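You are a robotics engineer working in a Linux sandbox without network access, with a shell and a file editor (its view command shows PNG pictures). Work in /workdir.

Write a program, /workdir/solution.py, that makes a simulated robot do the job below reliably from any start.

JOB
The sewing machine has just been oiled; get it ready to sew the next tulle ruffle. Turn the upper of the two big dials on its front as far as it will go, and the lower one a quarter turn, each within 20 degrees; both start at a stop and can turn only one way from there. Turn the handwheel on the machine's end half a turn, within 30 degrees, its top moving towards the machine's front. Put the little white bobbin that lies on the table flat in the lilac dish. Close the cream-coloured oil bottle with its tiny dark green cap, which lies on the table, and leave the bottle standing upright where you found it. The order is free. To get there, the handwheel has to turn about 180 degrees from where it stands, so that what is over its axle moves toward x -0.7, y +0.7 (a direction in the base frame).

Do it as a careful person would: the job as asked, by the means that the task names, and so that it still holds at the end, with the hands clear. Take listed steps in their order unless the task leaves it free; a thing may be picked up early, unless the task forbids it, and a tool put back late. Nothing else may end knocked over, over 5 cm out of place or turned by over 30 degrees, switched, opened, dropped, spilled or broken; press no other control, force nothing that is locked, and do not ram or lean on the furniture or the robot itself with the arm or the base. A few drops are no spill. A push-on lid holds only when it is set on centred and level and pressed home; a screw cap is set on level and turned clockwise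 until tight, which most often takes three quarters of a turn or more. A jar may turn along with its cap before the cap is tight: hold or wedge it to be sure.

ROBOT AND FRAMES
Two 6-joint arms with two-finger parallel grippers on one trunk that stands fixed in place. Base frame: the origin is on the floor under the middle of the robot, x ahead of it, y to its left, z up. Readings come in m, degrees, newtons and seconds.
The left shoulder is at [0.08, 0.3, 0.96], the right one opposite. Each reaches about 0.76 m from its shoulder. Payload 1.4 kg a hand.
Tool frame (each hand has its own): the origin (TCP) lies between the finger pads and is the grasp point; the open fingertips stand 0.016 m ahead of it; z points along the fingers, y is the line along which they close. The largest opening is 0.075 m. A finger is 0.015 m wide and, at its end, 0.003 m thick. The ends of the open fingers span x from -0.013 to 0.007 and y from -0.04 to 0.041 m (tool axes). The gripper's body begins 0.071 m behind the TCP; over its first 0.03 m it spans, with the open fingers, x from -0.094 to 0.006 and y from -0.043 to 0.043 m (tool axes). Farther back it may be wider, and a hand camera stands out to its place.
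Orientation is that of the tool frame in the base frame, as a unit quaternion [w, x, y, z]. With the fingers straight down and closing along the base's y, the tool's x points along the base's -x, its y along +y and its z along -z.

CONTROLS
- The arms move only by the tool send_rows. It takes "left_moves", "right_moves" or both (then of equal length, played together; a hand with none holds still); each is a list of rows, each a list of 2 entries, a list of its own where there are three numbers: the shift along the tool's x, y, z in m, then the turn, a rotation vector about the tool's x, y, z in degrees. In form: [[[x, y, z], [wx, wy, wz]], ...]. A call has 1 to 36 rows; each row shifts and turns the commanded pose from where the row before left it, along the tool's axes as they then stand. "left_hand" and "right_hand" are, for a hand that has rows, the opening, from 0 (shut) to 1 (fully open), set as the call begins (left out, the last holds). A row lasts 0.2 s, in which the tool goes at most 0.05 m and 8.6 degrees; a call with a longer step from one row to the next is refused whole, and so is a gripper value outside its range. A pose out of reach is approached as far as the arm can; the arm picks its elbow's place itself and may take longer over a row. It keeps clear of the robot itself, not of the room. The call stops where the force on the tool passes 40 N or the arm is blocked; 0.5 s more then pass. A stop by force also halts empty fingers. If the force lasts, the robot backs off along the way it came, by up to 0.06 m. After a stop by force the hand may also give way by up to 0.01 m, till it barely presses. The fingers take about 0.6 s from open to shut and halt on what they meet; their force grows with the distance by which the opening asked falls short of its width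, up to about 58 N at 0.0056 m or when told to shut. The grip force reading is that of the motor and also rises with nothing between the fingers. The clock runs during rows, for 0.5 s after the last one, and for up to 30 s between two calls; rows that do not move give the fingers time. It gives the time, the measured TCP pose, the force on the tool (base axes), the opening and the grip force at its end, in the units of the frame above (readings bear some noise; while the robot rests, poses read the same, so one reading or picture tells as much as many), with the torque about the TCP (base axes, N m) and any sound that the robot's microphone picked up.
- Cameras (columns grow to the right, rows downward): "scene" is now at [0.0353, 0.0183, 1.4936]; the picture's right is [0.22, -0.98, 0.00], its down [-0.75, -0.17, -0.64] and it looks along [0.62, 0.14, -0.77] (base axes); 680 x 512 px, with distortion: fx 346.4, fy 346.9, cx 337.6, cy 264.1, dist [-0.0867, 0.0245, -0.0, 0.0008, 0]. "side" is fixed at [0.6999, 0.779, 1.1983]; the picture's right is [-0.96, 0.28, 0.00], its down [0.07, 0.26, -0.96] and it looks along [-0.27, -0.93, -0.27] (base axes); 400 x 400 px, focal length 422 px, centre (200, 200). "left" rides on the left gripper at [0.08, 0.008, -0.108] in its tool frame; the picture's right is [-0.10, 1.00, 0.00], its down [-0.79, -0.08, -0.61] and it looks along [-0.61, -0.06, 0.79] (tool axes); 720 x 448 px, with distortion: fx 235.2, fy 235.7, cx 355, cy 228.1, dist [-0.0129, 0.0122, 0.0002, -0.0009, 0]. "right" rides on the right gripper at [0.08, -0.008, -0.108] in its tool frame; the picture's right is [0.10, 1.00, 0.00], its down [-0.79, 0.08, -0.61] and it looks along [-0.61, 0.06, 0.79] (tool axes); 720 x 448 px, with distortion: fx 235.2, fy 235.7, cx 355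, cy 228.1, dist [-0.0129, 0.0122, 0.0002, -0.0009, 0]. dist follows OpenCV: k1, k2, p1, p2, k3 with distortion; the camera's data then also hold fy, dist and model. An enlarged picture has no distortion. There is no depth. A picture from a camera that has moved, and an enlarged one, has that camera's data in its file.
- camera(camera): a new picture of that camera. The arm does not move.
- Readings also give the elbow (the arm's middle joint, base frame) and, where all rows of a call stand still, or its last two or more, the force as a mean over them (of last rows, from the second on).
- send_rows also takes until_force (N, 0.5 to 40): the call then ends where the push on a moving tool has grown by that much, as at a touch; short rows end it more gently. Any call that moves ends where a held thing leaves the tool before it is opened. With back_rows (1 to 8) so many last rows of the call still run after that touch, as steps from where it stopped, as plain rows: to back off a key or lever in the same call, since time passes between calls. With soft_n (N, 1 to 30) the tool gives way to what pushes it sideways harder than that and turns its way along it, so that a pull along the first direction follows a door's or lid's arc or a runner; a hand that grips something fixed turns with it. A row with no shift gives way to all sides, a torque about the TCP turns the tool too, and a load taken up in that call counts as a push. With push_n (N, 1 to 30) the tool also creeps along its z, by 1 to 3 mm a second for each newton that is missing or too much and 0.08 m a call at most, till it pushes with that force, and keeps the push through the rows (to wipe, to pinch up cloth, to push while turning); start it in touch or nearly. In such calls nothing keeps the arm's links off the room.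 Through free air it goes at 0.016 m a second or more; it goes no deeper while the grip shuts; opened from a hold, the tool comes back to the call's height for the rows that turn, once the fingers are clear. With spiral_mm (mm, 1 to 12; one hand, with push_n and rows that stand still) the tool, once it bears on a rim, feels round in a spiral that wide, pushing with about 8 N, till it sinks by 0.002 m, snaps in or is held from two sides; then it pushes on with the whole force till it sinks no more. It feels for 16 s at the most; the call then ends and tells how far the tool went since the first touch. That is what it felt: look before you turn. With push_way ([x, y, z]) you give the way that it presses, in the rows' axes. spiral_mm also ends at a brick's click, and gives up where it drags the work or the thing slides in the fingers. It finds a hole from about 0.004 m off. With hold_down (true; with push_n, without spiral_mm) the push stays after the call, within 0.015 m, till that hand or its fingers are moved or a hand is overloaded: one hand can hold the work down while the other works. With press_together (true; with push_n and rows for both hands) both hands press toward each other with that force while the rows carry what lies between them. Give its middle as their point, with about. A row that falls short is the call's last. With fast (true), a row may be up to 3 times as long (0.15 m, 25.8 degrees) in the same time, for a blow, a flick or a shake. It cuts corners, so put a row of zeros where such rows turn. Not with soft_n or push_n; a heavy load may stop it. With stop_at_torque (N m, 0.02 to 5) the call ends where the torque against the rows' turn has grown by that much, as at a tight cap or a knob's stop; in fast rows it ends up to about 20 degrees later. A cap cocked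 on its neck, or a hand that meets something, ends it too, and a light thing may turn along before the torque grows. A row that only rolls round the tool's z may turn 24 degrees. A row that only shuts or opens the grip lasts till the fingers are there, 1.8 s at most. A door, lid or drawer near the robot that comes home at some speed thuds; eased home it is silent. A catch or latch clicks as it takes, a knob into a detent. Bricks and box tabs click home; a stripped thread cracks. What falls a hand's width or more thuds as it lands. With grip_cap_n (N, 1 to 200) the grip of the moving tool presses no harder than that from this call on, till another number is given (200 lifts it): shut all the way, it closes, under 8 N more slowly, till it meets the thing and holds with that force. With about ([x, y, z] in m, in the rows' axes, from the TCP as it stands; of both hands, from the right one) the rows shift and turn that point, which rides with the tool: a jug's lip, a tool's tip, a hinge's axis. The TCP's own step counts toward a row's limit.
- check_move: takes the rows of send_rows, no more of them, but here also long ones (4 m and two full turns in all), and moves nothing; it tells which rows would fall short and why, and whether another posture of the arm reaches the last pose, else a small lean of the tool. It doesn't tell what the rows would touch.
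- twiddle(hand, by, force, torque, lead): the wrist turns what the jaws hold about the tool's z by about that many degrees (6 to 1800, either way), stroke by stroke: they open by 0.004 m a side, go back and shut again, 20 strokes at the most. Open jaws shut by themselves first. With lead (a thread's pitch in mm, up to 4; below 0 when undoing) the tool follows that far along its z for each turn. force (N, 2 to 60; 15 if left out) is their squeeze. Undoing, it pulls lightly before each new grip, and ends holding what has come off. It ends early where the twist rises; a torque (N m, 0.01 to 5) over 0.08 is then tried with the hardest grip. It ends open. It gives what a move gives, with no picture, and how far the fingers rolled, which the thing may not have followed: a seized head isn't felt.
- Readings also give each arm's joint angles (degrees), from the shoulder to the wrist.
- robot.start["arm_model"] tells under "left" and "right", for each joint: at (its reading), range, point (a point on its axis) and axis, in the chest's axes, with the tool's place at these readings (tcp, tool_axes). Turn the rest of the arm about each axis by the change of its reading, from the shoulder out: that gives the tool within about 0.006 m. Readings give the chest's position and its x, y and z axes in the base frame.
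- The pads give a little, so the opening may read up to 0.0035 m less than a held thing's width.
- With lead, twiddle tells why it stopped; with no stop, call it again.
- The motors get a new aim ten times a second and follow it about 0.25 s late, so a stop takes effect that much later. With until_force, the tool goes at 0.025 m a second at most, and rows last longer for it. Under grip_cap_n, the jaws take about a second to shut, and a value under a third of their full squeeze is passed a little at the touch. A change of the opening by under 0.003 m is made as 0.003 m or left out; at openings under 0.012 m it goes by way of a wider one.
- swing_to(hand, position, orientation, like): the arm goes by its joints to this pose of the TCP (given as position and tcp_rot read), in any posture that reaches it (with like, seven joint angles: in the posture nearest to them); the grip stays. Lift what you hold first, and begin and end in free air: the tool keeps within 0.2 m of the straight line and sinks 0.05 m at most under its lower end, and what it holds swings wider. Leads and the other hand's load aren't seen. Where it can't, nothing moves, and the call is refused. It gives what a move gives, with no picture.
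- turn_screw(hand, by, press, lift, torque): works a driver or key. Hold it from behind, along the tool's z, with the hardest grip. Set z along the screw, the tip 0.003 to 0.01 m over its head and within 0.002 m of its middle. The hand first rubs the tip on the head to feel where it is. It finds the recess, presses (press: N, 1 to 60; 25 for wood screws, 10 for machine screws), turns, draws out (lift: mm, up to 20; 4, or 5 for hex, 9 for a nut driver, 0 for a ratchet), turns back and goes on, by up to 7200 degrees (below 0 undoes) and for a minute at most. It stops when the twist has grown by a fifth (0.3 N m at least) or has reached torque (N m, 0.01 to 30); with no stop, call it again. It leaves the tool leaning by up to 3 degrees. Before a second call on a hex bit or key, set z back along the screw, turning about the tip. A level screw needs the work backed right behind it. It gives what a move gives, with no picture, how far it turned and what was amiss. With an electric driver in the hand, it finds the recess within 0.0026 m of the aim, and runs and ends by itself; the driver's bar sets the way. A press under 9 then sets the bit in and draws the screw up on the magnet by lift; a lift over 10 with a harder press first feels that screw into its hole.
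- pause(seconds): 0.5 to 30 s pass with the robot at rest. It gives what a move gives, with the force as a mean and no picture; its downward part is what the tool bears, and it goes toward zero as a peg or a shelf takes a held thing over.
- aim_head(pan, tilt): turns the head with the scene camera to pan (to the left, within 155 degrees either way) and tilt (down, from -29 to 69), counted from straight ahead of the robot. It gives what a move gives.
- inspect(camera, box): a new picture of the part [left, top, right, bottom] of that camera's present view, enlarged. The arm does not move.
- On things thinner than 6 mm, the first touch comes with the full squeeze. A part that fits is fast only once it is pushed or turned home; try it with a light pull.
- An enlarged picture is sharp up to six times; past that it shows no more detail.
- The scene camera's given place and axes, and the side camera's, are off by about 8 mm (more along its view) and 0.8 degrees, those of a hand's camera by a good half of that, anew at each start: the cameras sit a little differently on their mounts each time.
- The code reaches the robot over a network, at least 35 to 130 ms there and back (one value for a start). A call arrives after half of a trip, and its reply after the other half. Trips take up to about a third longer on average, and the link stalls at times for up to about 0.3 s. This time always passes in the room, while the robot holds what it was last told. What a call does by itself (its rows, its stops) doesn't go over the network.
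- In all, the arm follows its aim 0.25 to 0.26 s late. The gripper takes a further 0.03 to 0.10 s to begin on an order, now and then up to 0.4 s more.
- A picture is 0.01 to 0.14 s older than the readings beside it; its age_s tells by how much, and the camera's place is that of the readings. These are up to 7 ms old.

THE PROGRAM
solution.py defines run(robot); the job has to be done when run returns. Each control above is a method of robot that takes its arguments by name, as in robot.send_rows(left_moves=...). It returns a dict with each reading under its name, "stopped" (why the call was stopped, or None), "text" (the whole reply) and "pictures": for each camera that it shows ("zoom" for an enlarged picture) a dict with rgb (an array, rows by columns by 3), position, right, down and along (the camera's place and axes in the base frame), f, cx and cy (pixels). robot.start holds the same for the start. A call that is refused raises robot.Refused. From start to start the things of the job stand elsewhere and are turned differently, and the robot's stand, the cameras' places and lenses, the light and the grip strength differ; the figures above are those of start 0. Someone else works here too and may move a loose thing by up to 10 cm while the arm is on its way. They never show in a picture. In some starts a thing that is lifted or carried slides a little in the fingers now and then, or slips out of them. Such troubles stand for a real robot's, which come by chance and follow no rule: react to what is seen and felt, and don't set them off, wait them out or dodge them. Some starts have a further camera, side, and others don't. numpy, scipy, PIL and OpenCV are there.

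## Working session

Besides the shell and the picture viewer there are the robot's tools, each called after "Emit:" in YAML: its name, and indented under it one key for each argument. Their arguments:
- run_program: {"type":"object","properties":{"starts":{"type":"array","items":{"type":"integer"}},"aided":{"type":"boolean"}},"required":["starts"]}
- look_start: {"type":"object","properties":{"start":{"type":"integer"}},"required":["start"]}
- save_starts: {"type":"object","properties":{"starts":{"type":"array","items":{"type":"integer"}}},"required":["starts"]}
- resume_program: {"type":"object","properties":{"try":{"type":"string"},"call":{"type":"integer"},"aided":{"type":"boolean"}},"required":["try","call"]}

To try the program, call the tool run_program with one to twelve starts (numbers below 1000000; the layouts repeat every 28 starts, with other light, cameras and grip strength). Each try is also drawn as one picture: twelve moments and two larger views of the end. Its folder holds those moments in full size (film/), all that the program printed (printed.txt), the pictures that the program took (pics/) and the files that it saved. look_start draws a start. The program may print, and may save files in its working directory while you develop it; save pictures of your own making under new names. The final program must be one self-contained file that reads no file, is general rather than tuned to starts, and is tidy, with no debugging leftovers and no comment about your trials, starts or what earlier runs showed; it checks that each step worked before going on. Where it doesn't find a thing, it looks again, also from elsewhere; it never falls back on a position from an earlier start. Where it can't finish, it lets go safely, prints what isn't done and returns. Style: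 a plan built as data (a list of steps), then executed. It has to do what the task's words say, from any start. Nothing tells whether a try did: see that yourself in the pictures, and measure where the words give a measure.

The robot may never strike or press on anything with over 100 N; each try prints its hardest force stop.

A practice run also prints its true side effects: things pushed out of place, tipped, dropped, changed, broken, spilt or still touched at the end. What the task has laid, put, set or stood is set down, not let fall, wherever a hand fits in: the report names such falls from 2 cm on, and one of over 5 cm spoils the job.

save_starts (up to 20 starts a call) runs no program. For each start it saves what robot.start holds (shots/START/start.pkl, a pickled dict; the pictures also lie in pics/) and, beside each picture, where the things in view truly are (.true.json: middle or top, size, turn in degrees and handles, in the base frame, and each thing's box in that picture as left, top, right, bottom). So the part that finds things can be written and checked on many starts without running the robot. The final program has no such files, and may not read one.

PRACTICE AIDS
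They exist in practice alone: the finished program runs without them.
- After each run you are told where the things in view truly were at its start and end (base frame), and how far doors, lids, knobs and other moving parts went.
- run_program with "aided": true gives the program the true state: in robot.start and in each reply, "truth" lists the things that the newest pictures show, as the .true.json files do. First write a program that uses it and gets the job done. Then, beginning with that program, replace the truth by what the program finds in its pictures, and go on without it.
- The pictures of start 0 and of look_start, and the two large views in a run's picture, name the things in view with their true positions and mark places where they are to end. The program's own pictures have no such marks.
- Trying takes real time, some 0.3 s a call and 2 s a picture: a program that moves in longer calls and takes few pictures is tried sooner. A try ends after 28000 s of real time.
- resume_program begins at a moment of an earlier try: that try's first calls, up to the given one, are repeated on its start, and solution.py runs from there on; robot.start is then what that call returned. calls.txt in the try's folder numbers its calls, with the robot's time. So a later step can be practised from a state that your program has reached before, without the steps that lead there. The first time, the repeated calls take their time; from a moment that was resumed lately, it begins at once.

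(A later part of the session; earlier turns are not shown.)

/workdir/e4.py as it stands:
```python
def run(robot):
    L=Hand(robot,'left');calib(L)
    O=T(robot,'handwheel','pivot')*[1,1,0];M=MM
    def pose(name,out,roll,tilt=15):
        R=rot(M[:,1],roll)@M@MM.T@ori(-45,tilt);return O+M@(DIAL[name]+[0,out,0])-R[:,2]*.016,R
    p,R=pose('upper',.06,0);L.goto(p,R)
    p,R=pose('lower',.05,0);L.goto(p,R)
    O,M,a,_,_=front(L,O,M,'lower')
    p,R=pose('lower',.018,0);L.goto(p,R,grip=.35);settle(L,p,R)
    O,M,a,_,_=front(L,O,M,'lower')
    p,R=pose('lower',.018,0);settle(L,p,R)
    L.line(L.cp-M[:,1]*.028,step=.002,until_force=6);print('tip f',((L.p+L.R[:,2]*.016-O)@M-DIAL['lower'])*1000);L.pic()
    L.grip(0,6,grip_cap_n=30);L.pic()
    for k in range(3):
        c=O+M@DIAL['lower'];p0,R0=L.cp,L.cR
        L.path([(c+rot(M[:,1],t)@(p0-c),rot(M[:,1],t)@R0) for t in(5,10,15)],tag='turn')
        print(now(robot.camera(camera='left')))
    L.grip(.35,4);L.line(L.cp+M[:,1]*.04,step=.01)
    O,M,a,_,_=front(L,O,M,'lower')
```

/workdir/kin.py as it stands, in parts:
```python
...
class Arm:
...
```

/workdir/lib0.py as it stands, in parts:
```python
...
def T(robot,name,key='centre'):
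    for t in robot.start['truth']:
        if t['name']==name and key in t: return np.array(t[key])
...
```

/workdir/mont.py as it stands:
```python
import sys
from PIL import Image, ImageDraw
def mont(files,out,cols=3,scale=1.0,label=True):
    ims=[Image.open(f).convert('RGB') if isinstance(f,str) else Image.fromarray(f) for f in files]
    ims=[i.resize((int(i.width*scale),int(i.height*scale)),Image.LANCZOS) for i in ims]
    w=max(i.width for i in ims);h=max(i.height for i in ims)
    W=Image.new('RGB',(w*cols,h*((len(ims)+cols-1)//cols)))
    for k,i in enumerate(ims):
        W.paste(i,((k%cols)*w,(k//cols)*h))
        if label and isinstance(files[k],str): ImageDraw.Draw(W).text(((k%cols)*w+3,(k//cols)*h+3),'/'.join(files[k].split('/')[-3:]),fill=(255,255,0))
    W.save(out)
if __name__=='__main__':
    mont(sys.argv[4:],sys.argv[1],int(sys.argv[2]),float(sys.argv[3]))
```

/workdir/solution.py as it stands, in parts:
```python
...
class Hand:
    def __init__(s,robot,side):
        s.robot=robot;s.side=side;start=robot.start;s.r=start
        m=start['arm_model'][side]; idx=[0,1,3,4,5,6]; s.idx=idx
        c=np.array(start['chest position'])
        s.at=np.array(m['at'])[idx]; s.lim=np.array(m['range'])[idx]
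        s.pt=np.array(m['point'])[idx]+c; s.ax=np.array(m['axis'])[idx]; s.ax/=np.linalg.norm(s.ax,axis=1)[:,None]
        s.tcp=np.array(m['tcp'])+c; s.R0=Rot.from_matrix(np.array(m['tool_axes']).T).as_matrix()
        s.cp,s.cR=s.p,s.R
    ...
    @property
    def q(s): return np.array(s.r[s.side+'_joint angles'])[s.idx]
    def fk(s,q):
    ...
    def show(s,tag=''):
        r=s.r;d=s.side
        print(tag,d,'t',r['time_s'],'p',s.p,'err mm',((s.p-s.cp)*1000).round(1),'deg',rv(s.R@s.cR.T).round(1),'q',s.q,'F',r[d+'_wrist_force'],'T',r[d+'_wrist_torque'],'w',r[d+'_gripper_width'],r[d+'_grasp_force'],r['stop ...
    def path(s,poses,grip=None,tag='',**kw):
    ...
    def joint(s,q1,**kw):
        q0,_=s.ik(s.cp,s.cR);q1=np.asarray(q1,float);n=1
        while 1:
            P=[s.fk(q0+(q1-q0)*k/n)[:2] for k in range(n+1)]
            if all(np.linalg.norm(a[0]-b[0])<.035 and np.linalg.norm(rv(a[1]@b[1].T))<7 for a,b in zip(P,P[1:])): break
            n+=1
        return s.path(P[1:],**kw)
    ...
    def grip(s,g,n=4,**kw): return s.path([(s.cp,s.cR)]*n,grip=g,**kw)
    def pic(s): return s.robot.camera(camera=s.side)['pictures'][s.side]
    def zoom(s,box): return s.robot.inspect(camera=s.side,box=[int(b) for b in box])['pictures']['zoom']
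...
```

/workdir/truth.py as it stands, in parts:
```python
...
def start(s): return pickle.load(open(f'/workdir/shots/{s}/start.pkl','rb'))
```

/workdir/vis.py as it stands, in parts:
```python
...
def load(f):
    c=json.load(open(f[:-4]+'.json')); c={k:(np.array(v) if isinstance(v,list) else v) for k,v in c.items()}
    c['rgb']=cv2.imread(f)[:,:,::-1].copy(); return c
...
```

```bash
cd /workdir; cat > an1.py <<'E'
import pickle,numpy as np,glob
np.set_printoptions(precision=2,suppress=True,linewidth=200)
from kin import *;from truth import start
for s in(5,0,7):
    L=pickle.load(open(glob.glob(f'runs/009_start{s}/**/log.pkl',recursive=True)[0],'rb'))
    for b in range(3):
        B=L[24*b:24*b+24];arm=Arm(start(s),B[0][0])
        cq=np.array([x[3] for x in B]);q=[];tau=[]
        for x in B:
            p1,R1,P,A=x[9];J=np.r_[np.cross(A,p1-P).T,A.T]
            W=np.r_[[1/5e-5]*3,[1/1e-3]*3];e=np.r_[x[5]-p1,Rot.from_matrix(x[6]@R1.T).as_rotvec()]
            dq=np.linalg.lstsq(np.r_[J*W[:,None],np.eye(6)/5e-4],np.r_[e*W,np.zeros(6)],rcond=None)[0]
            q.append(x[4]+np.degrees(dq));tau.append(J.T@np.r_[x[7],x[8]])
        q=np.array(q);tau=np.array(tau);d=cq-q;mv=np.diff(q,axis=0);n=np.array([x[2] for x in B])[1:]
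        print(s,B[0][0],B[0][1],'fkerr',np.abs(q-np.array([x[4] for x in B])).max(0))
        out=[]
        for j in range(6):
            a=d[1:,j][mv[:,j]>.15];c=d[1:,j][mv[:,j]<-.15];k=np.polyfit(d[:,j],tau[:,j],1);r=np.std(tau[:,j]-np.polyval(k,d[:,j]))
            out.append('+%.2f(%.2f) %.2f(%.2f) K%.2f r%.2f'%(a.mean(),a.std(),c.mean(),c.std(),-k[0],r))
        print('   ',' | '.join(out[:3]));print('   ',' | '.join(out[3:]))
        if s==5 and b==0: print(np.c_[n,np.diff(cq,axis=0)[:,:3],mv[:,:3],d[1:,:3]])
E
python3 an1.py 2>&1 | grep -v Warn
```

```text
5 left (0.6, 0.2, 0.95) fkerr [0.05 0.06 0.05 0.02 0.05 0.02]
    +0.14(0.14) -0.13(0.14) K1.28 r0.53 | +0.77(0.13) -0.91(0.16) K1.06 r0.65 | +0.27(0.18) -0.38(0.22) K2.03 r0.50
    +0.14(0.31) -0.13(0.34) K0.14 r0.38 | +0.24(0.17) -0.29(0.15) K-0.12 r0.42 | +0.20(0.14) -0.17(0.21) K0.13 r0.12
[[ 2.    0.82 -1.41  1.05  0.7  -0.19  0.03  0.12 -0.71  0.34]
 [ 4.   -1.29  0.99 -0.64 -1.08  0.13 -0.04 -0.09  0.15 -0.26]
 [ 1.   -0.33 -1.37  1.16 -0.23 -0.18  0.65 -0.19 -1.03  0.24]
 [ 2.    1.97  1.2  -0.54  1.61  0.13  0.01  0.17  0.04 -0.31]
 [ 4.   -1.16 -1.58  0.21 -1.06 -0.51 -0.06  0.06 -1.02 -0.03]
 [ 1.   -1.24  1.07 -0.43 -1.28  0.07 -0.04  0.1  -0.02 -0.42]
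 [ 2.    1.44 -0.7   0.99  1.29 -0.08  0.53  0.25 -0.64  0.04]
 [ 4.   -1.16  1.45 -0.41 -0.66  0.21  0.05 -0.24  0.61 -0.42]
 [ 1.    0.11 -1.92  0.45 -0.   -0.11 -0.08 -0.12 -1.2   0.11]
 [ 2.    0.22 -0.19 -0.54  0.16 -0.27 -0.06 -0.07 -1.12 -0.37]
 [ 4.   -0.15  1.64  0.41 -0.14  0.14  0.06 -0.09  0.38 -0.02]
 [ 1.    1.77 -0.56 -0.56  1.28 -0.1   0.03  0.4  -0.08 -0.61]
 [ 2.   -0.18  1.2   0.18  0.02  0.2   0.01  0.21  0.93 -0.44]
 [ 4.    0.01 -2.14  0.43  0.07 -0.36 -0.1   0.15 -0.85  0.09]
 [ 1.   -0.36  0.3  -1.12 -0.24 -0.01 -0.47  0.02 -0.54 -0.55]
 [ 2.   -1.52  1.18 -0.04 -1.4   0.11 -0.48 -0.1   0.53 -0.11]
 [ 4.    1.98 -0.    1.12  1.73  0.08  0.55  0.15  0.45  0.46]
 [ 1.    0.33 -1.01 -1.44  0.34 -0.14 -0.39  0.14 -0.42 -0.59]
 [ 2.   -0.78 -0.3   0.31 -0.38  0.03 -0.2  -0.25 -0.75 -0.08]
 [ 4.   -0.29  1.85  0.91 -0.32  0.33  0.72 -0.22  0.78  0.11]
 [ 1.   -1.24 -1.65 -1.15 -1.07 -0.15 -0.72 -0.39 -0.73 -0.32]
 [ 2.    2.24  1.49  1.32  1.9   0.12  0.5  -0.05  0.63  0.49]
 [ 4.   -0.73 -0.71 -1.86 -0.62 -0.12 -0.74 -0.17  0.04 -0.62]]
5 left (0.38, 0.2, 0.85) fkerr [0.04 0.07 0.06 0.05 0.03 0.02]
    +0.17(0.18) -0.07(0.10) K0.50 r0.23 | +0.45(0.19) -0.77(0.20) K0.19 r0.51 | +0.17(0.20) -0.41(0.27) K2.17 r0.78
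    +0.26(0.22) -0.02(0.28) K0.21 r0.77 | +0.28(0.24) -0.28(0.20) K0.09 r0.12 | +0.25(0.21) -0.11(0.18) K0.02 r0.07
5 right (0.42, -0.3, 1.05) fkerr [0.06 0.06 0.05 0.05 0.02 0.01]
    +0.18(0.07) -0.13(0.21) K1.40 r0.29 | +0.06(0.46) -0.19(0.15) K-0.07 r0.52 | +0.34(0.33) -0.41(0.24) K1.79 r0.96
    +0.44(0.28) -0.31(0.19) K0.12 r0.81 | +0.28(0.12) -0.44(0.17) K0.00 r0.16 | +0.22(0.20) -0.23(0.16) K0.24 r0.08
0 left (0.6, 0.2, 0.95) fkerr [0.06 0.07 0.05 0.02 0.03 0.02]
    +0.25(0.10) -0.16(0.07) K1.99 r0.53 | +0.70(0.02) -0.90(0.13) K0.87 r0.43 | +0.39(0.13) -0.60(0.06) K1.29 r0.55
    +0.33(0.35) -0.32(0.21) K0.18 r0.33 | +0.18(0.17) -0.29(0.13) K-0.25 r0.39 | +0.25(0.19) -0.21(0.18) K0.15 r0.13
0 left (0.38, 0.2, 0.85) fkerr [0.06 0.07 0.06 0.05 0.05 0.02]
    +0.27(0.11) -0.13(0.07) K0.74 r0.20 | +0.56(0.08) -0.54(0.22) K0.34 r0.52 | +0.21(0.15) -0.50(0.21) K2.25 r0.86
    +0.21(0.18) 0.03(0.14) K0.65 r0.74 | +0.28(0.19) -0.20(0.11) K0.15 r0.13 | +0.39(0.18) -0.12(0.08) K0.05 r0.06
0 right (0.42, -0.3, 1.05) fkerr [0.06 0.06 0.07 0.06 0.04 0.03]
    +0.21(0.09) -0.24(0.10) K1.08 r0.25 | +0.35(0.17) -0.42(0.13) K-0.25 r0.44 | +0.20(0.14) -0.32(0.24) K2.14 r0.73
    +0.17(0.26) -0.24(0.14) K-0.32 r0.71 | +0.14(0.17) -0.30(0.13) K-0.02 r0.16 | +0.25(0.12) -0.26(0.11) K0.11 r0.07
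7 left (0.6, 0.2, 0.95) fkerr [0.08 0.06 0.07 0.03 0.04 0.02]
    +0.23(0.10) -0.14(0.11) K0.42 r0.55 | +0.68(0.06) -0.74(0.11) K1.01 r0.36 | +0.31(0.08) -0.53(0.15) K1.02 r0.61
    +0.20(0.33) -0.20(0.30) K-0.16 r0.32 | +0.18(0.22) -0.34(0.14) K-0.17 r0.40 | +0.11(0.15) -0.22(0.19) K-0.04 r0.12
7 left (0.38, 0.2, 0.85) fkerr [0.05 0.07 0.05 0.06 0.03 0.03]
    +0.27(0.11) -0.03(0.13) K0.68 r0.23 | +0.56(0.14) -0.62(0.14) K0.08 r0.42 | +0.12(0.19) -0.51(0.19) K1.63 r0.97
    +0.25(0.26) -0.00(0.12) K-0.31 r0.79 | +0.24(0.14) -0.31(0.09) K0.02 r0.13 | +0.33(0.14) -0.11(0.16) K0.00 r0.07
7 right (0.42, -0.3, 1.05) fkerr [0.07 0.07 0.06 0.07 0.03 0.02]
    +0.23(0.09) -0.22(0.13) K0.79 r0.34 | +0.45(0.17) -0.27(0.11) K-0.59 r0.46 | +0.11(0.34) -0.53(0.16) K1.97 r0.90
    +0.37(0.23) -0.23(0.32) K-0.13 r0.79 | +0.20(0.13) -0.30(0.18) K0.24 r0.14 | +0.27(0.12) -0.29(0.19) K0.10 r0.10
```

```bash
cd /workdir; mkdir -p src; cat > src/p1_base.py <<'E'
"""Get a freshly oiled sewing machine ready: two dials, the handwheel, a bobbin and a bottle cap.

Lengths are in metres and angles in degrees. The head camera surveys the table, the hand
cameras are registered against that survey, and every step is measured again after it is done.
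"""
from dataclasses import dataclass, replace

import cv2
import numpy as np
from scipy import ndimage
from scipy.optimize import least_squares
from scipy.spatial.transform import Rotation

UP = np.array([0.0, 0.0, 1.0])
TABLE = 0.75
FINGERTIP = np.array([0.0, 0.0, 0.016])
FULL_OPENING = 0.075


class Trouble(Exception):
    """A step did not go as planned; the message says what was seen or felt."""


# ---------------------------------------------------------------- geometry

def unit(v):
    v = np.asarray(v, float)
    return v / np.linalg.norm(v, axis=-1, keepdims=True)


def turn(axis, degrees):
    """Rotation matrices about one axis, for one angle or an array of them."""
    degrees = np.asarray(degrees, float)
    vectors = degrees.reshape(-1, 1) * unit(axis)
    return Rotation.from_rotvec(vectors, degrees=True).as_matrix().reshape(degrees.shape + (3, 3))


def rotation_vector(matrix):
    flat = Rotation.from_matrix(matrix.reshape(-1, 3, 3)).as_rotvec(degrees=True)
    return flat.reshape(matrix.shape[:-1])


def rotation_matrix(vector):
    return Rotation.from_rotvec(vector, degrees=True).as_matrix()


def apply(matrices, vectors):
    return np.einsum('...ij,...j->...i', matrices, vectors)


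def pointing(heading, dip, roll=0.0):
    """Tool axes for fingers that point along a heading, dipped below level, camera underneath."""
    level = np.array([[0.0, 0.0, 1.0], [0.0, 1.0, 0.0], [-1.0, 0.0, 0.0]])
    return turn(UP, heading) @ turn([0, 1, 0], dip) @ turn([1, 0, 0], roll) @ level


def ring(radius, count=24, first=0.0, last=360.0):
    angles = np.radians(np.linspace(first, last, count, endpoint=False))
    return radius * np.stack([np.cos(angles), np.sin(angles), np.zeros(count)], -1)


def grid(*axes):
    return np.stack(np.meshgrid(*axes, indexing='ij'), -1).reshape(-1, len(axes))


def wrap(degrees):
    return (degrees + 180.0) % 360.0 - 180.0


# ---------------------------------------------------------------- pictures

@dataclass
class View:
    """A picture with its camera; the columns of axes are right, down and along."""
    rgb: np.ndarray
    position: np.ndarray
    axes: np.ndarray
    focal: np.ndarray
    centre: np.ndarray
    distortion: np.ndarray

    @classmethod
    def of(cls, picture):
        axes = np.array([picture[name] for name in ('right', 'down', 'along')], float).T
        return cls(np.asarray(picture['rgb']), np.array(picture['position'], float),
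                   Rotation.from_matrix(axes).as_matrix(),
                   np.array([picture['f'], picture.get('fy', picture['f'])], float),
                   np.array([picture['cx'], picture['cy']], float),
                   np.array(picture.get('dist', np.zeros(5)), float))

    @property
    def size(self):
        return np.array(self.rgb.shape[1::-1])

    def _bend(self, xy):
        k1, k2, p1, p2, k3 = self.distortion
        x, y = xy[..., 0], xy[..., 1]
        r2 = np.minimum(x * x + y * y, 4.0)
        radial = k1 * r2 + k2 * r2 ** 2 + k3 * r2 ** 3
        return np.stack([x * radial + 2 * p1 * x * y + p2 * (r2 + 2 * x * x),
                         y * radial + p1 * (r2 + 2 * y * y) + 2 * p2 * x * y], -1)

    def project(self, points):
        local = (np.asarray(points) - self.position) @ self.axes
        xy = local[..., :2] / np.maximum(local[..., 2:], 1e-3)
        if self.distortion.any():
            xy = xy + self._bend(xy)
        return self.centre + self.focal * xy

    def rays(self, pixels):
        seen = xy = (np.asarray(pixels, float) - self.centre) / self.focal
        for _ in range(8):
            xy = seen - self._bend(xy)
        return unit(np.concatenate([xy, np.ones_like(xy[..., :1])], -1) @ self.axes.T)

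    def at_height(self, pixels, height):
        rays = self.rays(pixels)
        return self.position + rays * (height - self.position[2]) / rays[..., 2:]

    def shows(self, points, margin=0):
        pixels = self.project(points)
        return np.all((pixels >= margin) & (pixels <= self.size - 1 - margin), -1)

    def pixel_size(self, point):
        return (point - self.position) @ self.axes[:, 2] / self.focal[0]

    def sample(self, image, points, outside=0.0):
        """Values of an image of this view where the points appear."""
        pixels = self.project(points)
        flat = pixels.reshape(-1, 2).T[::-1]
        planes = image[..., None] if image.ndim == 2 else image
        values = [ndimage.map_coordinates(planes[..., k], flat, np.float32, order=1, cval=outside)
                  for k in range(planes.shape[2])]
        return np.stack(values, -1).reshape(pixels.shape[:-1] + image.shape[2:])

    def moved(self, shift, rotation):
        return replace(self, position=self.position + shift, axes=rotation @ self.axes)

    def box_around(self, point, span):
        half = max(span / 2 / self.pixel_size(point), 12)
        middle = np.clip(self.project(point), 8, self.size - 8)
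        corners = np.clip([middle - half, middle + half], 0, self.size)
        return [int(v) for v in corners.ravel()]


# ---------------------------------------------------------------- arms

class Arm:
    """One arm, moved in joint space.

    The motors' readings differ from the true joint angles by an offset that the cameras measure.
    Poses given to and taken from this class are true ones.
    """
    JOINTS = [0, 1, 3, 4, 5, 6]
    PLAY = np.array([0.15, 0.5, 0.3, 0.15, 0.2, 0.15])
    MOBILITY = np.array([1.0, 0.5, 1.0, 1.5, 1.0, 0.3])

    def __init__(self, robot, side):
        self.robot, self.side, self.reading = robot, side, robot.start
        model = robot.start['arm_model'][side]
        chest = np.array(robot.start['chest position'])
        self.zero = np.array(model['at'])[self.JOINTS]
        self.limits = np.array(model['range'])[self.JOINTS]
        self.pivots = np.array(model['point'])[self.JOINTS] + chest
        self.spindles = unit(np.array(model['axis'])[self.JOINTS])
        self.tcp = np.array(model['tcp']) + chest
        self.tool = Rotation.from_matrix(np.array(model['tool_axes']).T).as_matrix()
        self.offset = np.zeros(6)
        self.sightings = []
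        self.aim = self.motors
        point, axes = self.forward(self.aim)
        camera = View.of(robot.start['pictures'][side])
        self.mount = replace(camera, position=(camera.position - point) @ axes, axes=axes.T @ camera.axes)
        self.mount_error = np.zeros(3)

    def chain(self, joints):
        """Tool point, tool axes, joint pivots and joint spindles for any array of joint angles."""
        joints = np.asarray(joints, float)
        axes, shift = np.eye(3), np.zeros(joints.shape[:-1] + (3,))
        pivots, spindles = [], []
        for k in range(6):
            pivots.append(apply(axes, self.pivots[k]) + shift)
            spindles.append(np.broadcast_to(apply(axes, self.spindles[k]), shift.shape))
            axes = axes @ turn(self.spindles[k], joints[..., k] - self.zero[k])
            shift = pivots[k] - apply(axes, self.pivots[k])
        return apply(axes, self.tcp) + shift, axes @ self.tool, np.stack(pivots, -2), np.stack(spindles, -2)

    def forward(self, joints):
        return self.chain(joints)[:2]

    def linearise(self, joints, point, axes):
        """The Jacobian (per degree) and the remaining shift and turn (radians) to a pose."""
        at, facing, pivots, spindles = self.chain(joints)
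        columns = np.concatenate([np.cross(spindles, at[..., None, :] - pivots), spindles], -1)
        twist = np.radians(rotation_vector(axes @ np.swapaxes(facing, -1, -2)))
        return np.radians(np.swapaxes(columns, -1, -2)), np.concatenate([point - at, twist], -1)

    def inverse(self, point, axes, seed=None):
        """Joint angles for any array of poses, and whether each is reached with room to spare."""
        shape = np.broadcast_shapes(np.shape(point)[:-1], np.shape(axes)[:-2])
        joints = np.broadcast_to([0, 25, 100, 0, 90, 0] if seed is None else seed, shape + (6,))
        scale = np.array([1, 1, 1, 0.2, 0.2, 0.2])
        for _ in range(25):
            jacobian, error = self.linearise(joints, point, axes)
            jacobian, error = jacobian * scale[:, None], error * scale
            miss = np.linalg.norm(error, axis=-1)
            if miss.max() < 2e-5:
                break
            across = np.swapaxes(jacobian, -1, -2)
            step = np.linalg.solve(across @ jacobian + 2e-8 * np.eye(6), across @ error[..., None])[..., 0]
            step /= np.maximum(1, np.abs(step).max(-1, keepdims=True) / 25)
            joints = np.clip(joints + step, self.limits[:, 0], self.limits[:, 1])
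        return joints, (miss < 5e-4) & self.allowed(joints)

    def allowed(self, joints):
        """Whether postures keep off the joint limits and the stretched elbow and folded wrist."""
        low = np.maximum(self.limits[:, 0] + 3, [-180, -180, 30, -180, 14, -180])
        high = np.minimum(self.limits[:, 1] - 3, [180, 180, 165, 180, 166, 180])
        motors = joints - self.offset
        return np.all((motors >= low) & (motors <= high), -1)

    def read(self, name):
        return np.array(self.reading[f'{self.side}_{name}'])

    @property
    def motors(self):
        """The motors' angles, refined with the finer reading of the tool's pose."""
        joints = self.read('joint angles')[self.JOINTS]
        axes = Rotation.from_quat(np.roll(self.read('tcp_rot'), -1)).as_matrix()
        jacobian, error = self.linearise(joints, self.read('position'), axes)
        weight = 1 / np.array([5e-5, 5e-5, 5e-5, 1e-3, 1e-3, 1e-3])
        system = np.vstack([jacobian * weight[:, None], np.eye(6) / 0.03])
        return joints + np.linalg.lstsq(system, np.r_[error * weight, np.zeros(6)], rcond=None)[0]

    @property
    def joints(self):
        return self.motors + self.offset

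    @property
    def point(self):
        return self.forward(self.joints)[0]

    @property
    def axes(self):
        return self.forward(self.joints)[1]

    @property
    def width(self):
        return float(self.read('gripper_width'))

    def anchor(self):
        """Set the commanded pose to where the tool is, so that it is known exactly."""
        self.aim = self.motors
        point, axes = self.forward(self.aim)
        self.reading = self.robot.swing_to(
            hand=self.side, position=point.tolist(), like=self.read('joint angles').tolist(),
            orientation=np.roll(Rotation.from_matrix(axes).as_quat(), 1).tolist())

    def command(self, aims, opening=None, **options):
        """Send one row for each set of motor angles."""
        for first in range(0, len(aims), 36):
            points, axes = self.forward(np.vstack([self.aim, aims[first:first + 36]]))
            back = np.swapaxes(axes[:-1], -1, -2)
            rows = np.stack([apply(back, np.diff(points, axis=0)), rotation_vector(back @ axes[1:])], 1)
            options[f'{self.side}_moves'] = rows.tolist()
            if opening is not None:
                options[f'{self.side}_hand'] = float(np.clip(opening / FULL_OPENING, 0, 1))
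            self.reading = self.robot.send_rows(**options)
            self.aim = np.array(aims[first:first + 36][-1])
            if self.reading['stopped']:
                reason = self.reading['stopped']
                self.anchor()
                raise Trouble(f'the {self.side} arm was stopped ({reason})')

    def steer(self, aims, speed=0.2, **options):
        """Run through a list of motor angles at an even pace that eases in and out."""
        aims = np.vstack([self.aim, aims])
        dense = np.concatenate([np.linspace(a, b, 8, endpoint=False) for a, b in zip(aims, aims[1:])] + [aims[-1:]])
        points, axes = self.forward(dense)
        twist = np.linalg.norm(rotation_vector(np.swapaxes(axes[:-1], -1, -2) @ axes[1:]), axis=-1)
        effort = np.max([np.linalg.norm(np.diff(points, axis=0), axis=-1), twist * 0.0055,
                         np.abs(np.diff(dense, axis=0)).max(-1) * 0.004], 0)
        rows = np.r_[0, np.cumsum(effort + 1e-9)] / (0.2 * speed)
        pace = np.r_[0.5, np.ones(max(int(np.ceil(rows[-1] - 1)), 0)), 0.4, 0.1]
        marks = np.cumsum(pace) / pace.sum() * rows[-1]
        self.command(np.stack([np.interp(marks, rows, column) for column in dense.T], -1), **options)

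    def follow(self, path, speed=0.2, **options):
        """Follow true joint angles, leading each motor by the play in its joint."""
        path = np.atleast_2d(path) - self.offset
        steps = np.diff(np.vstack([self.motors, path]), axis=0)
        lead, aims = self.aim - self.motors, []
        for target, step in zip(path, steps):
            lead = np.clip(lead + 4 * step, -self.PLAY, self.PLAY)
            aims.append(target + lead)
        self.steer(aims, speed, **options)

    def line(self, point, axes=None):
        """Joint angles along the straight line from the present pose to another."""
        start, facing = self.forward(self.joints)
        twist = rotation_vector((facing if axes is None else axes) @ facing.T)
        count = int(max(np.linalg.norm(point - start) / 0.01, np.linalg.norm(twist) / 5)) + 1
        share = np.arange(1, count + 1)[:, None] / count
        path, reached = self.inverse(start + share * (point - start), rotation_matrix(share * twist) @ facing, self.joints)
        if not reached[-1]:
            raise Trouble(f'the {self.side} arm cannot reach {np.round(point, 3)}')
        return path

    def slide(self, point, axes=None, speed=0.08, **options):
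        self.follow(self.line(point, axes), speed, **options)

    def settle(self, point, tolerance=0.001, tries=8):
        """Creep onto a point, favouring the joints that have the least play to take up."""
        tolerance = np.broadcast_to(tolerance, 3)
        play = self.PLAY.copy()
        for _ in range(tries):
            jacobian, error = self.linearise(self.joints, point, self.axes)
            if np.linalg.norm(error[:3] / tolerance) < 1:
                break
            before, mobility = self.motors, self.MOBILITY
            for _ in range(3):
                step = mobility * (np.linalg.pinv(jacobian[:3] * mobility) @ error[:3])
                slack = np.maximum(play - np.sign(step) * (self.aim - before), 0)
                mobility = self.MOBILITY / (1 + slack / 0.4)
            push = step + np.sign(step) * np.minimum(slack, 5 * np.abs(step))
            self.command([self.aim + push / 2, self.aim + push, self.aim + push])
        return point - self.point

    def grip(self, opening, force=None):
        """Set the opening and wait for the fingers."""
        options = {} if force is None else {'grip_cap_n': force}
        self.command([self.aim] * 5, opening, **options)

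    def expected_view(self, joints=None):
        point, axes = self.forward(self.joints if joints is None else joints)
        return replace(self.mount, position=point + axes @ (self.mount.position + self.mount_error),
                       axes=axes @ self.mount.axes)

    def look(self, point=None, span=None):
        """A picture from the hand, enlarged around a point if one is given, with its true camera."""
        if point is None:
            picture = self.robot.camera(camera=self.side)['pictures'][self.side]
        else:
            box = self.expected_view().box_around(point, span)
            picture = self.robot.inspect(camera=self.side, box=box)['pictures']['zoom']
        view = View.of(picture)
        (read_point, read_axes), (point, axes) = self.forward(self.motors), self.forward(self.joints)
        place = (view.position - read_point) @ read_axes + self.mount_error
        return replace(view, position=point + axes @ place, axes=axes @ read_axes.T @ view.axes)
E
cat > src/x_util.py <<'E'

import pickle
np.set_printoptions(precision=4,suppress=True,linewidth=200)
def T(robot,name,key='centre'):
    for t in robot.start['truth']:
        if t['name']==name and key in t: return np.array(t[key])
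NF=np.array([-1,1,0])/2**.5; NE=np.array([-1,-1,0])/2**.5
def go(A,p,R,**kw):
    q,ok=A.inverse(np.array(p,float),R)
    if not ok: print('unreachable',A.side,p,q); return False
    A.follow(q,**kw); return True
E
cat > e6.py <<'E'
def run(robot):
    L,R=Arm(robot,'left'),Arm(robot,'right');D={'truth':robot.start['truth']};rng=np.random.default_rng(0)
    def keep(k,A,v): D[k]=dict(view=vars(v),q=A.motors if A else None,w=A.width if A else None)
    park={'left':[35,-35,145,-20,90,0],'right':[-10,-35,145,-20,90,0]}
    for A in(L,R):
        A.anchor();A.slide(A.point+[0,0,.08],speed=.2);A.follow(park[A.side]);keep('tips'+A.side,A,A.look(A.point+A.axes@FINGERTIP,.11))
    robot.aim_head(pan=5,tilt=58)
    v=View.of(robot.camera(camera='scene')['pictures']['scene']);keep('scene',None,v)
    o=T(robot,'handwheel','pivot')*[1,1,0];W=lambda e,f,z:o+e*NE+f*NF+z*UP
    oil,bob,dish,cap=[T(robot,n) for n in('machine oil bottle','wound bobbin','lilac dish','oil bottle cap')]
    for k,p,s in(('mach',W(-.03,.05,.92),.24),('table',np.array([.36,.12,.75]),.5),('capz',cap+[0,-.03,.06],.3),('oilz',oil,.22),('bobz',bob,.2)):
        keep(k,None,View.of(robot.inspect(camera='scene',box=v.box_around(p,s))['pictures']['zoom']))
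    for A,poses in((L,[([.3,.2,1.0],0,85,0),([.42,.2,.95],-30,75,0),([.33,.25,.95],0,85,50),(W(-.068,.17,.975),-45,15,0)]),(R,[([.3,-.05,1.02],45,85,0),([.4,-.02,1.02],10,70,0),([.3,-.05,1.05],45,85,-50)])):
        for i,(p,h,d,r) in enumerate(poses):
            if go(A,p,pointing(h,d,r)):
                keep('%s%d'%(A.side,i),A,A.look() if d>20 else A.look(W(-.068,.08,.93),.2))
                if i in(1,3):
                    for k in range(3):
                        t=A.point+rng.uniform(-.003,.003,3);t0=A.reading['time_s'];e=A.settle(t,.0008);print(A.side,i,(e*1000).round(1),round(A.reading['time_s']-t0,1),end='; ')
        A.follow(park[A.side])
    pickle.dump(D,open('d.pkl','wb'))
E
cat src/p1_base.py src/x_util.py e6.py > solution.py
```

```text
(no output)
```

Emit:
run_program:
  starts: [5]
  aided: true

```text
start 5: the program ran to its end; ended at 65 s after 51 calls; force stops 0; side effects: none; picture: runs/010_start5/film.png
truly, at the start (base frame, m): stitch length dial middle [0.666, 0.138, 0.971], turned to 0.0 degrees (shut 0.0, open 180.0); stitch pattern dial middle [0.664, 0.137, 0.873], turned to 0.0 degrees (shut 0.0, open 180.0); handwheel middle [0.663, 0.024, 0.964], turned to 0.0 degrees (shut 0.0, open 360.0); wound bobbin middle [0.322, 0.037, 0.756], turned -128.0 degrees; lilac dish top [0.238, 0.144, 0.754], turned 122.0 degrees; machine oil bottle middle [0.396, -0.091, 0.818], turned 149.0 degrees; starch spray bottle middle [0.521, -0.136, 0.865], turned 173.0 degrees; gathered tulle ruffle middle [0.575, 0.373, 0.78], its own corners [[0.48, 0.344, 0.751], [0.609, 0.463, 0.786], [0.616, 0.47, 0.812], [0.499, 0.363, 0.816]], 44% lying open; starch spray trigger middle [0.524, -0.115, 0.94], turned to -0.0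 degrees (shut 0.0, open 22.0); lilac dish middle [0.238, 0.144, 0.761], turned 122.0 degrees; starch spray bottle middle [0.603, -0.134, 0.865], turned 177.0 degrees; starch spray trigger middle [0.604, -0.112, 0.94], turned to -0.0 degrees (shut 0.0, open 22.0); flowered saucer middle [0.533, 0.064, 0.764], turned -135.0 degrees; oil bottle cap middle [0.559, -0.049, 0.757], turned -135.0 degrees; power switch middle [0.64, 0.063, 0.861], turned to 14.0 degrees (shut -14.0, open 14.0); bobbin winder middle [0.676, 0.085, 1.029], slid to 0.0 (shut 0.0, open 0.008)
truly, at the end (base frame, m): stitch length dial middle [0.666, 0.138, 0.971], turned to 0.0 degrees (shut 0.0, open 180.0); stitch pattern dial middle [0.664, 0.137, 0.873], turned to 0.0 degrees (shut 0.0, open 180.0); handwheel middle [0.663, 0.024, 0.964], turned to 0.0 degrees (shut 0.0, open 360.0); wound bobbin middle [0.322, 0.037, 0.756], turned -128.0 degrees; lilac dish top [0.238, 0.144, 0.754], turned 122.0 degrees; machine oil bottle middle [0.396, -0.091, 0.818], turned 149.0 degrees; starch spray trigger middle [0.524, -0.115, 0.94], turned to -0.0 degrees (shut 0.0, open 22.0); bobbin winder middle [0.676, 0.085, 1.029], slid to 0.0 (shut 0.0, open 0.008); winder shaft middle [0.684, 0.076, 1.03], turned to -0.0 degrees (shut 0.0, open 360.0); starch spray trigger middle [0.604, -0.112, 0.94], turned to -0.0 degrees (shut 0.0, open 22.0); lilac dish middle [0.238, 0.144, 0.761], turned 122.0 degrees; power switch middle [0.64, 0.063, 0.861], turned to 14.0 degrees (shut -14.0, open 14.0); starch spray bottle middle [0.521, -0.136, 0.865], turned 173.0 degrees; flowered saucer middle [0.533, 0.064, 0.764], turned -135.0 degrees; tulle roll middle [0.509, -0.707, 1.22], turned -135.0 degrees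; starch spray bottle middle [0.603, -0.134, 0.865], turned 177.0 degrees
truly, parts that move: stitch length dial turns from 0 (shut) to 180 (open) degrees: 0 at the start, 0 to 0 on the way, 0 at the end; stitch pattern dial turns from 0 (shut) to 180 (open) degrees: 0 at the start, 0 to 0 on the way, 0 at the end; handwheel turns from 0 (shut) to 360 (open) degrees: 0 at the start, 0 to 0 on the way, 0 at the end; starch spray trigger turns from 0 (shut) to 22 (open) degrees: -0 at the start, -0 to -0 on the way, -0 at the end; starch spray trigger turns from 0 (shut) to 22 (open) degrees: -0 at the start, -0 to -0 on the way, -0 at the end; power switch turns from -14 (shut) to 14 (open) degrees: 14 at the start, 14 to 14 on the way, 14 at the end; bobbin winder slides from 0 (shut) to 8 (open) mm: 0 at the start, 0 to 0 on the way, 0 at the end; winder shaft turns from 0 (shut) to 360 (open) degrees: -0 at the start, -0 to -0 on the way, -0 at the end
left 1 [-0.3 -0.2  0.2] 1.4; left 1 [-0.5 -0.3  0.3] 6.2; left 1 [0.2 0.1 0.3] 1.2; left 3 [-0.  -0.4  0. ] 6.5; left 3 [ 0.5  0.2 -0. ] 1.3; left 3 [0.  0.3 0.4] 3.7; unreachable right [0.3, -0.05, 1.02] [46.0848 23.3245 66.4913 85.176  90.0972  1.0882]
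right 1 [-0.7  0.   0.2] 2.6; right 1 [-0.  -0.5 -0.5] 2.5; right 1 [ 0.2 -0.  -0.6] 4.9; unreachable right [0.3, -0.05, 1.05] [ 51.4606  22.1139  61.295   88.      90.5651 -43.5568]
```

```bash
cd /workdir; ls runs/010_start5; cat > dd.py <<'E'
import pickle,glob,numpy as np,cv2
from mont import mont
def data(run):
    D=pickle.load(open(glob.glob(f'/workdir/runs/{run}/**/d.pkl',recursive=True)[0],'rb'));return D
E
python3 -c "
from dd import *
D=data('010_start5');ks=[k for k in D if k!='truth'];print(ks);mont([D[k]['view']['rgb'] for k in ks],'pics/m1.png',4,.66)"
```

```text
calls.txt
d.pkl
film
film.png
pics
printed.txt
solution.py
['tipsleft', 'tipsright', 'scene', 'mach', 'table', 'capz', 'oilz', 'bobz', 'left0', 'left1', 'left2', 'left3', 'right1']
```

View /workdir/pics/m1.png

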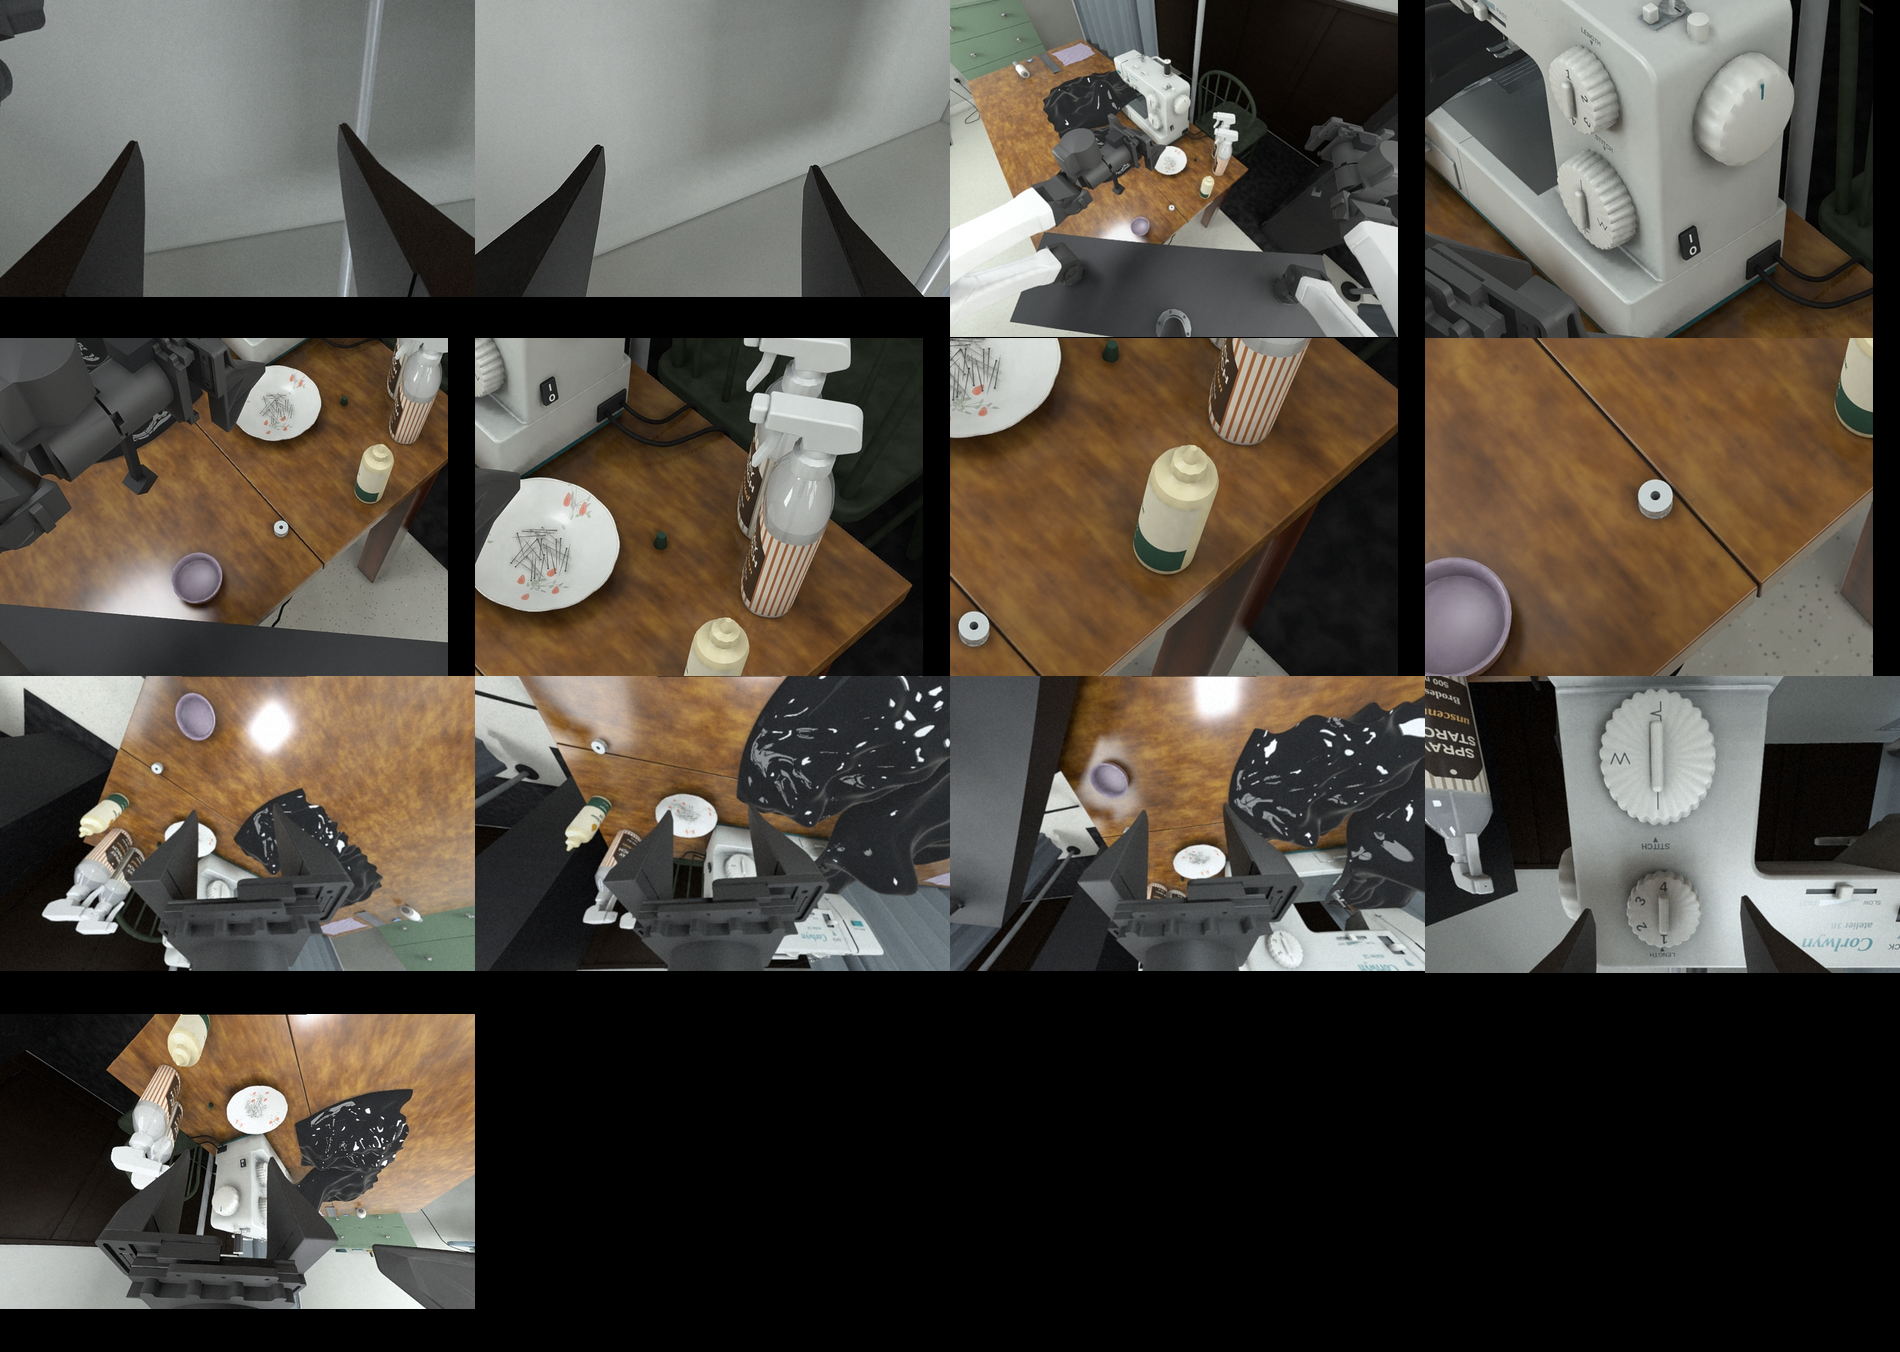

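```bash
cd /workdir; python3 - <<'E'
s=open('e6.py').read()
s=s.replace("'left':[35,","'left':[-35,").replace("([.3,-.05,1.02],45,85,0),([.4,-.02,1.02],10,70,0),([.3,-.05,1.05],45,85,-50)","([.36,.0,1.0],45,70,0),([.4,-.02,1.02],10,70,0),([.33,-.03,1.02],45,60,-30),([.3,-.1,1.05],30,55,0)")
s=s.replace("if i in(1,3):","if 0:")
open('e6.py','w').write(s)
E
cat src/p1_base.py src/x_util.py e6.py > solution.py; python3 -c "
from mont import mont
mont(['shots/%d/pics/000_scene.png'%s for s in range(40)],'pics/m1.png',8,.33)"
```

```text
(no output)
```

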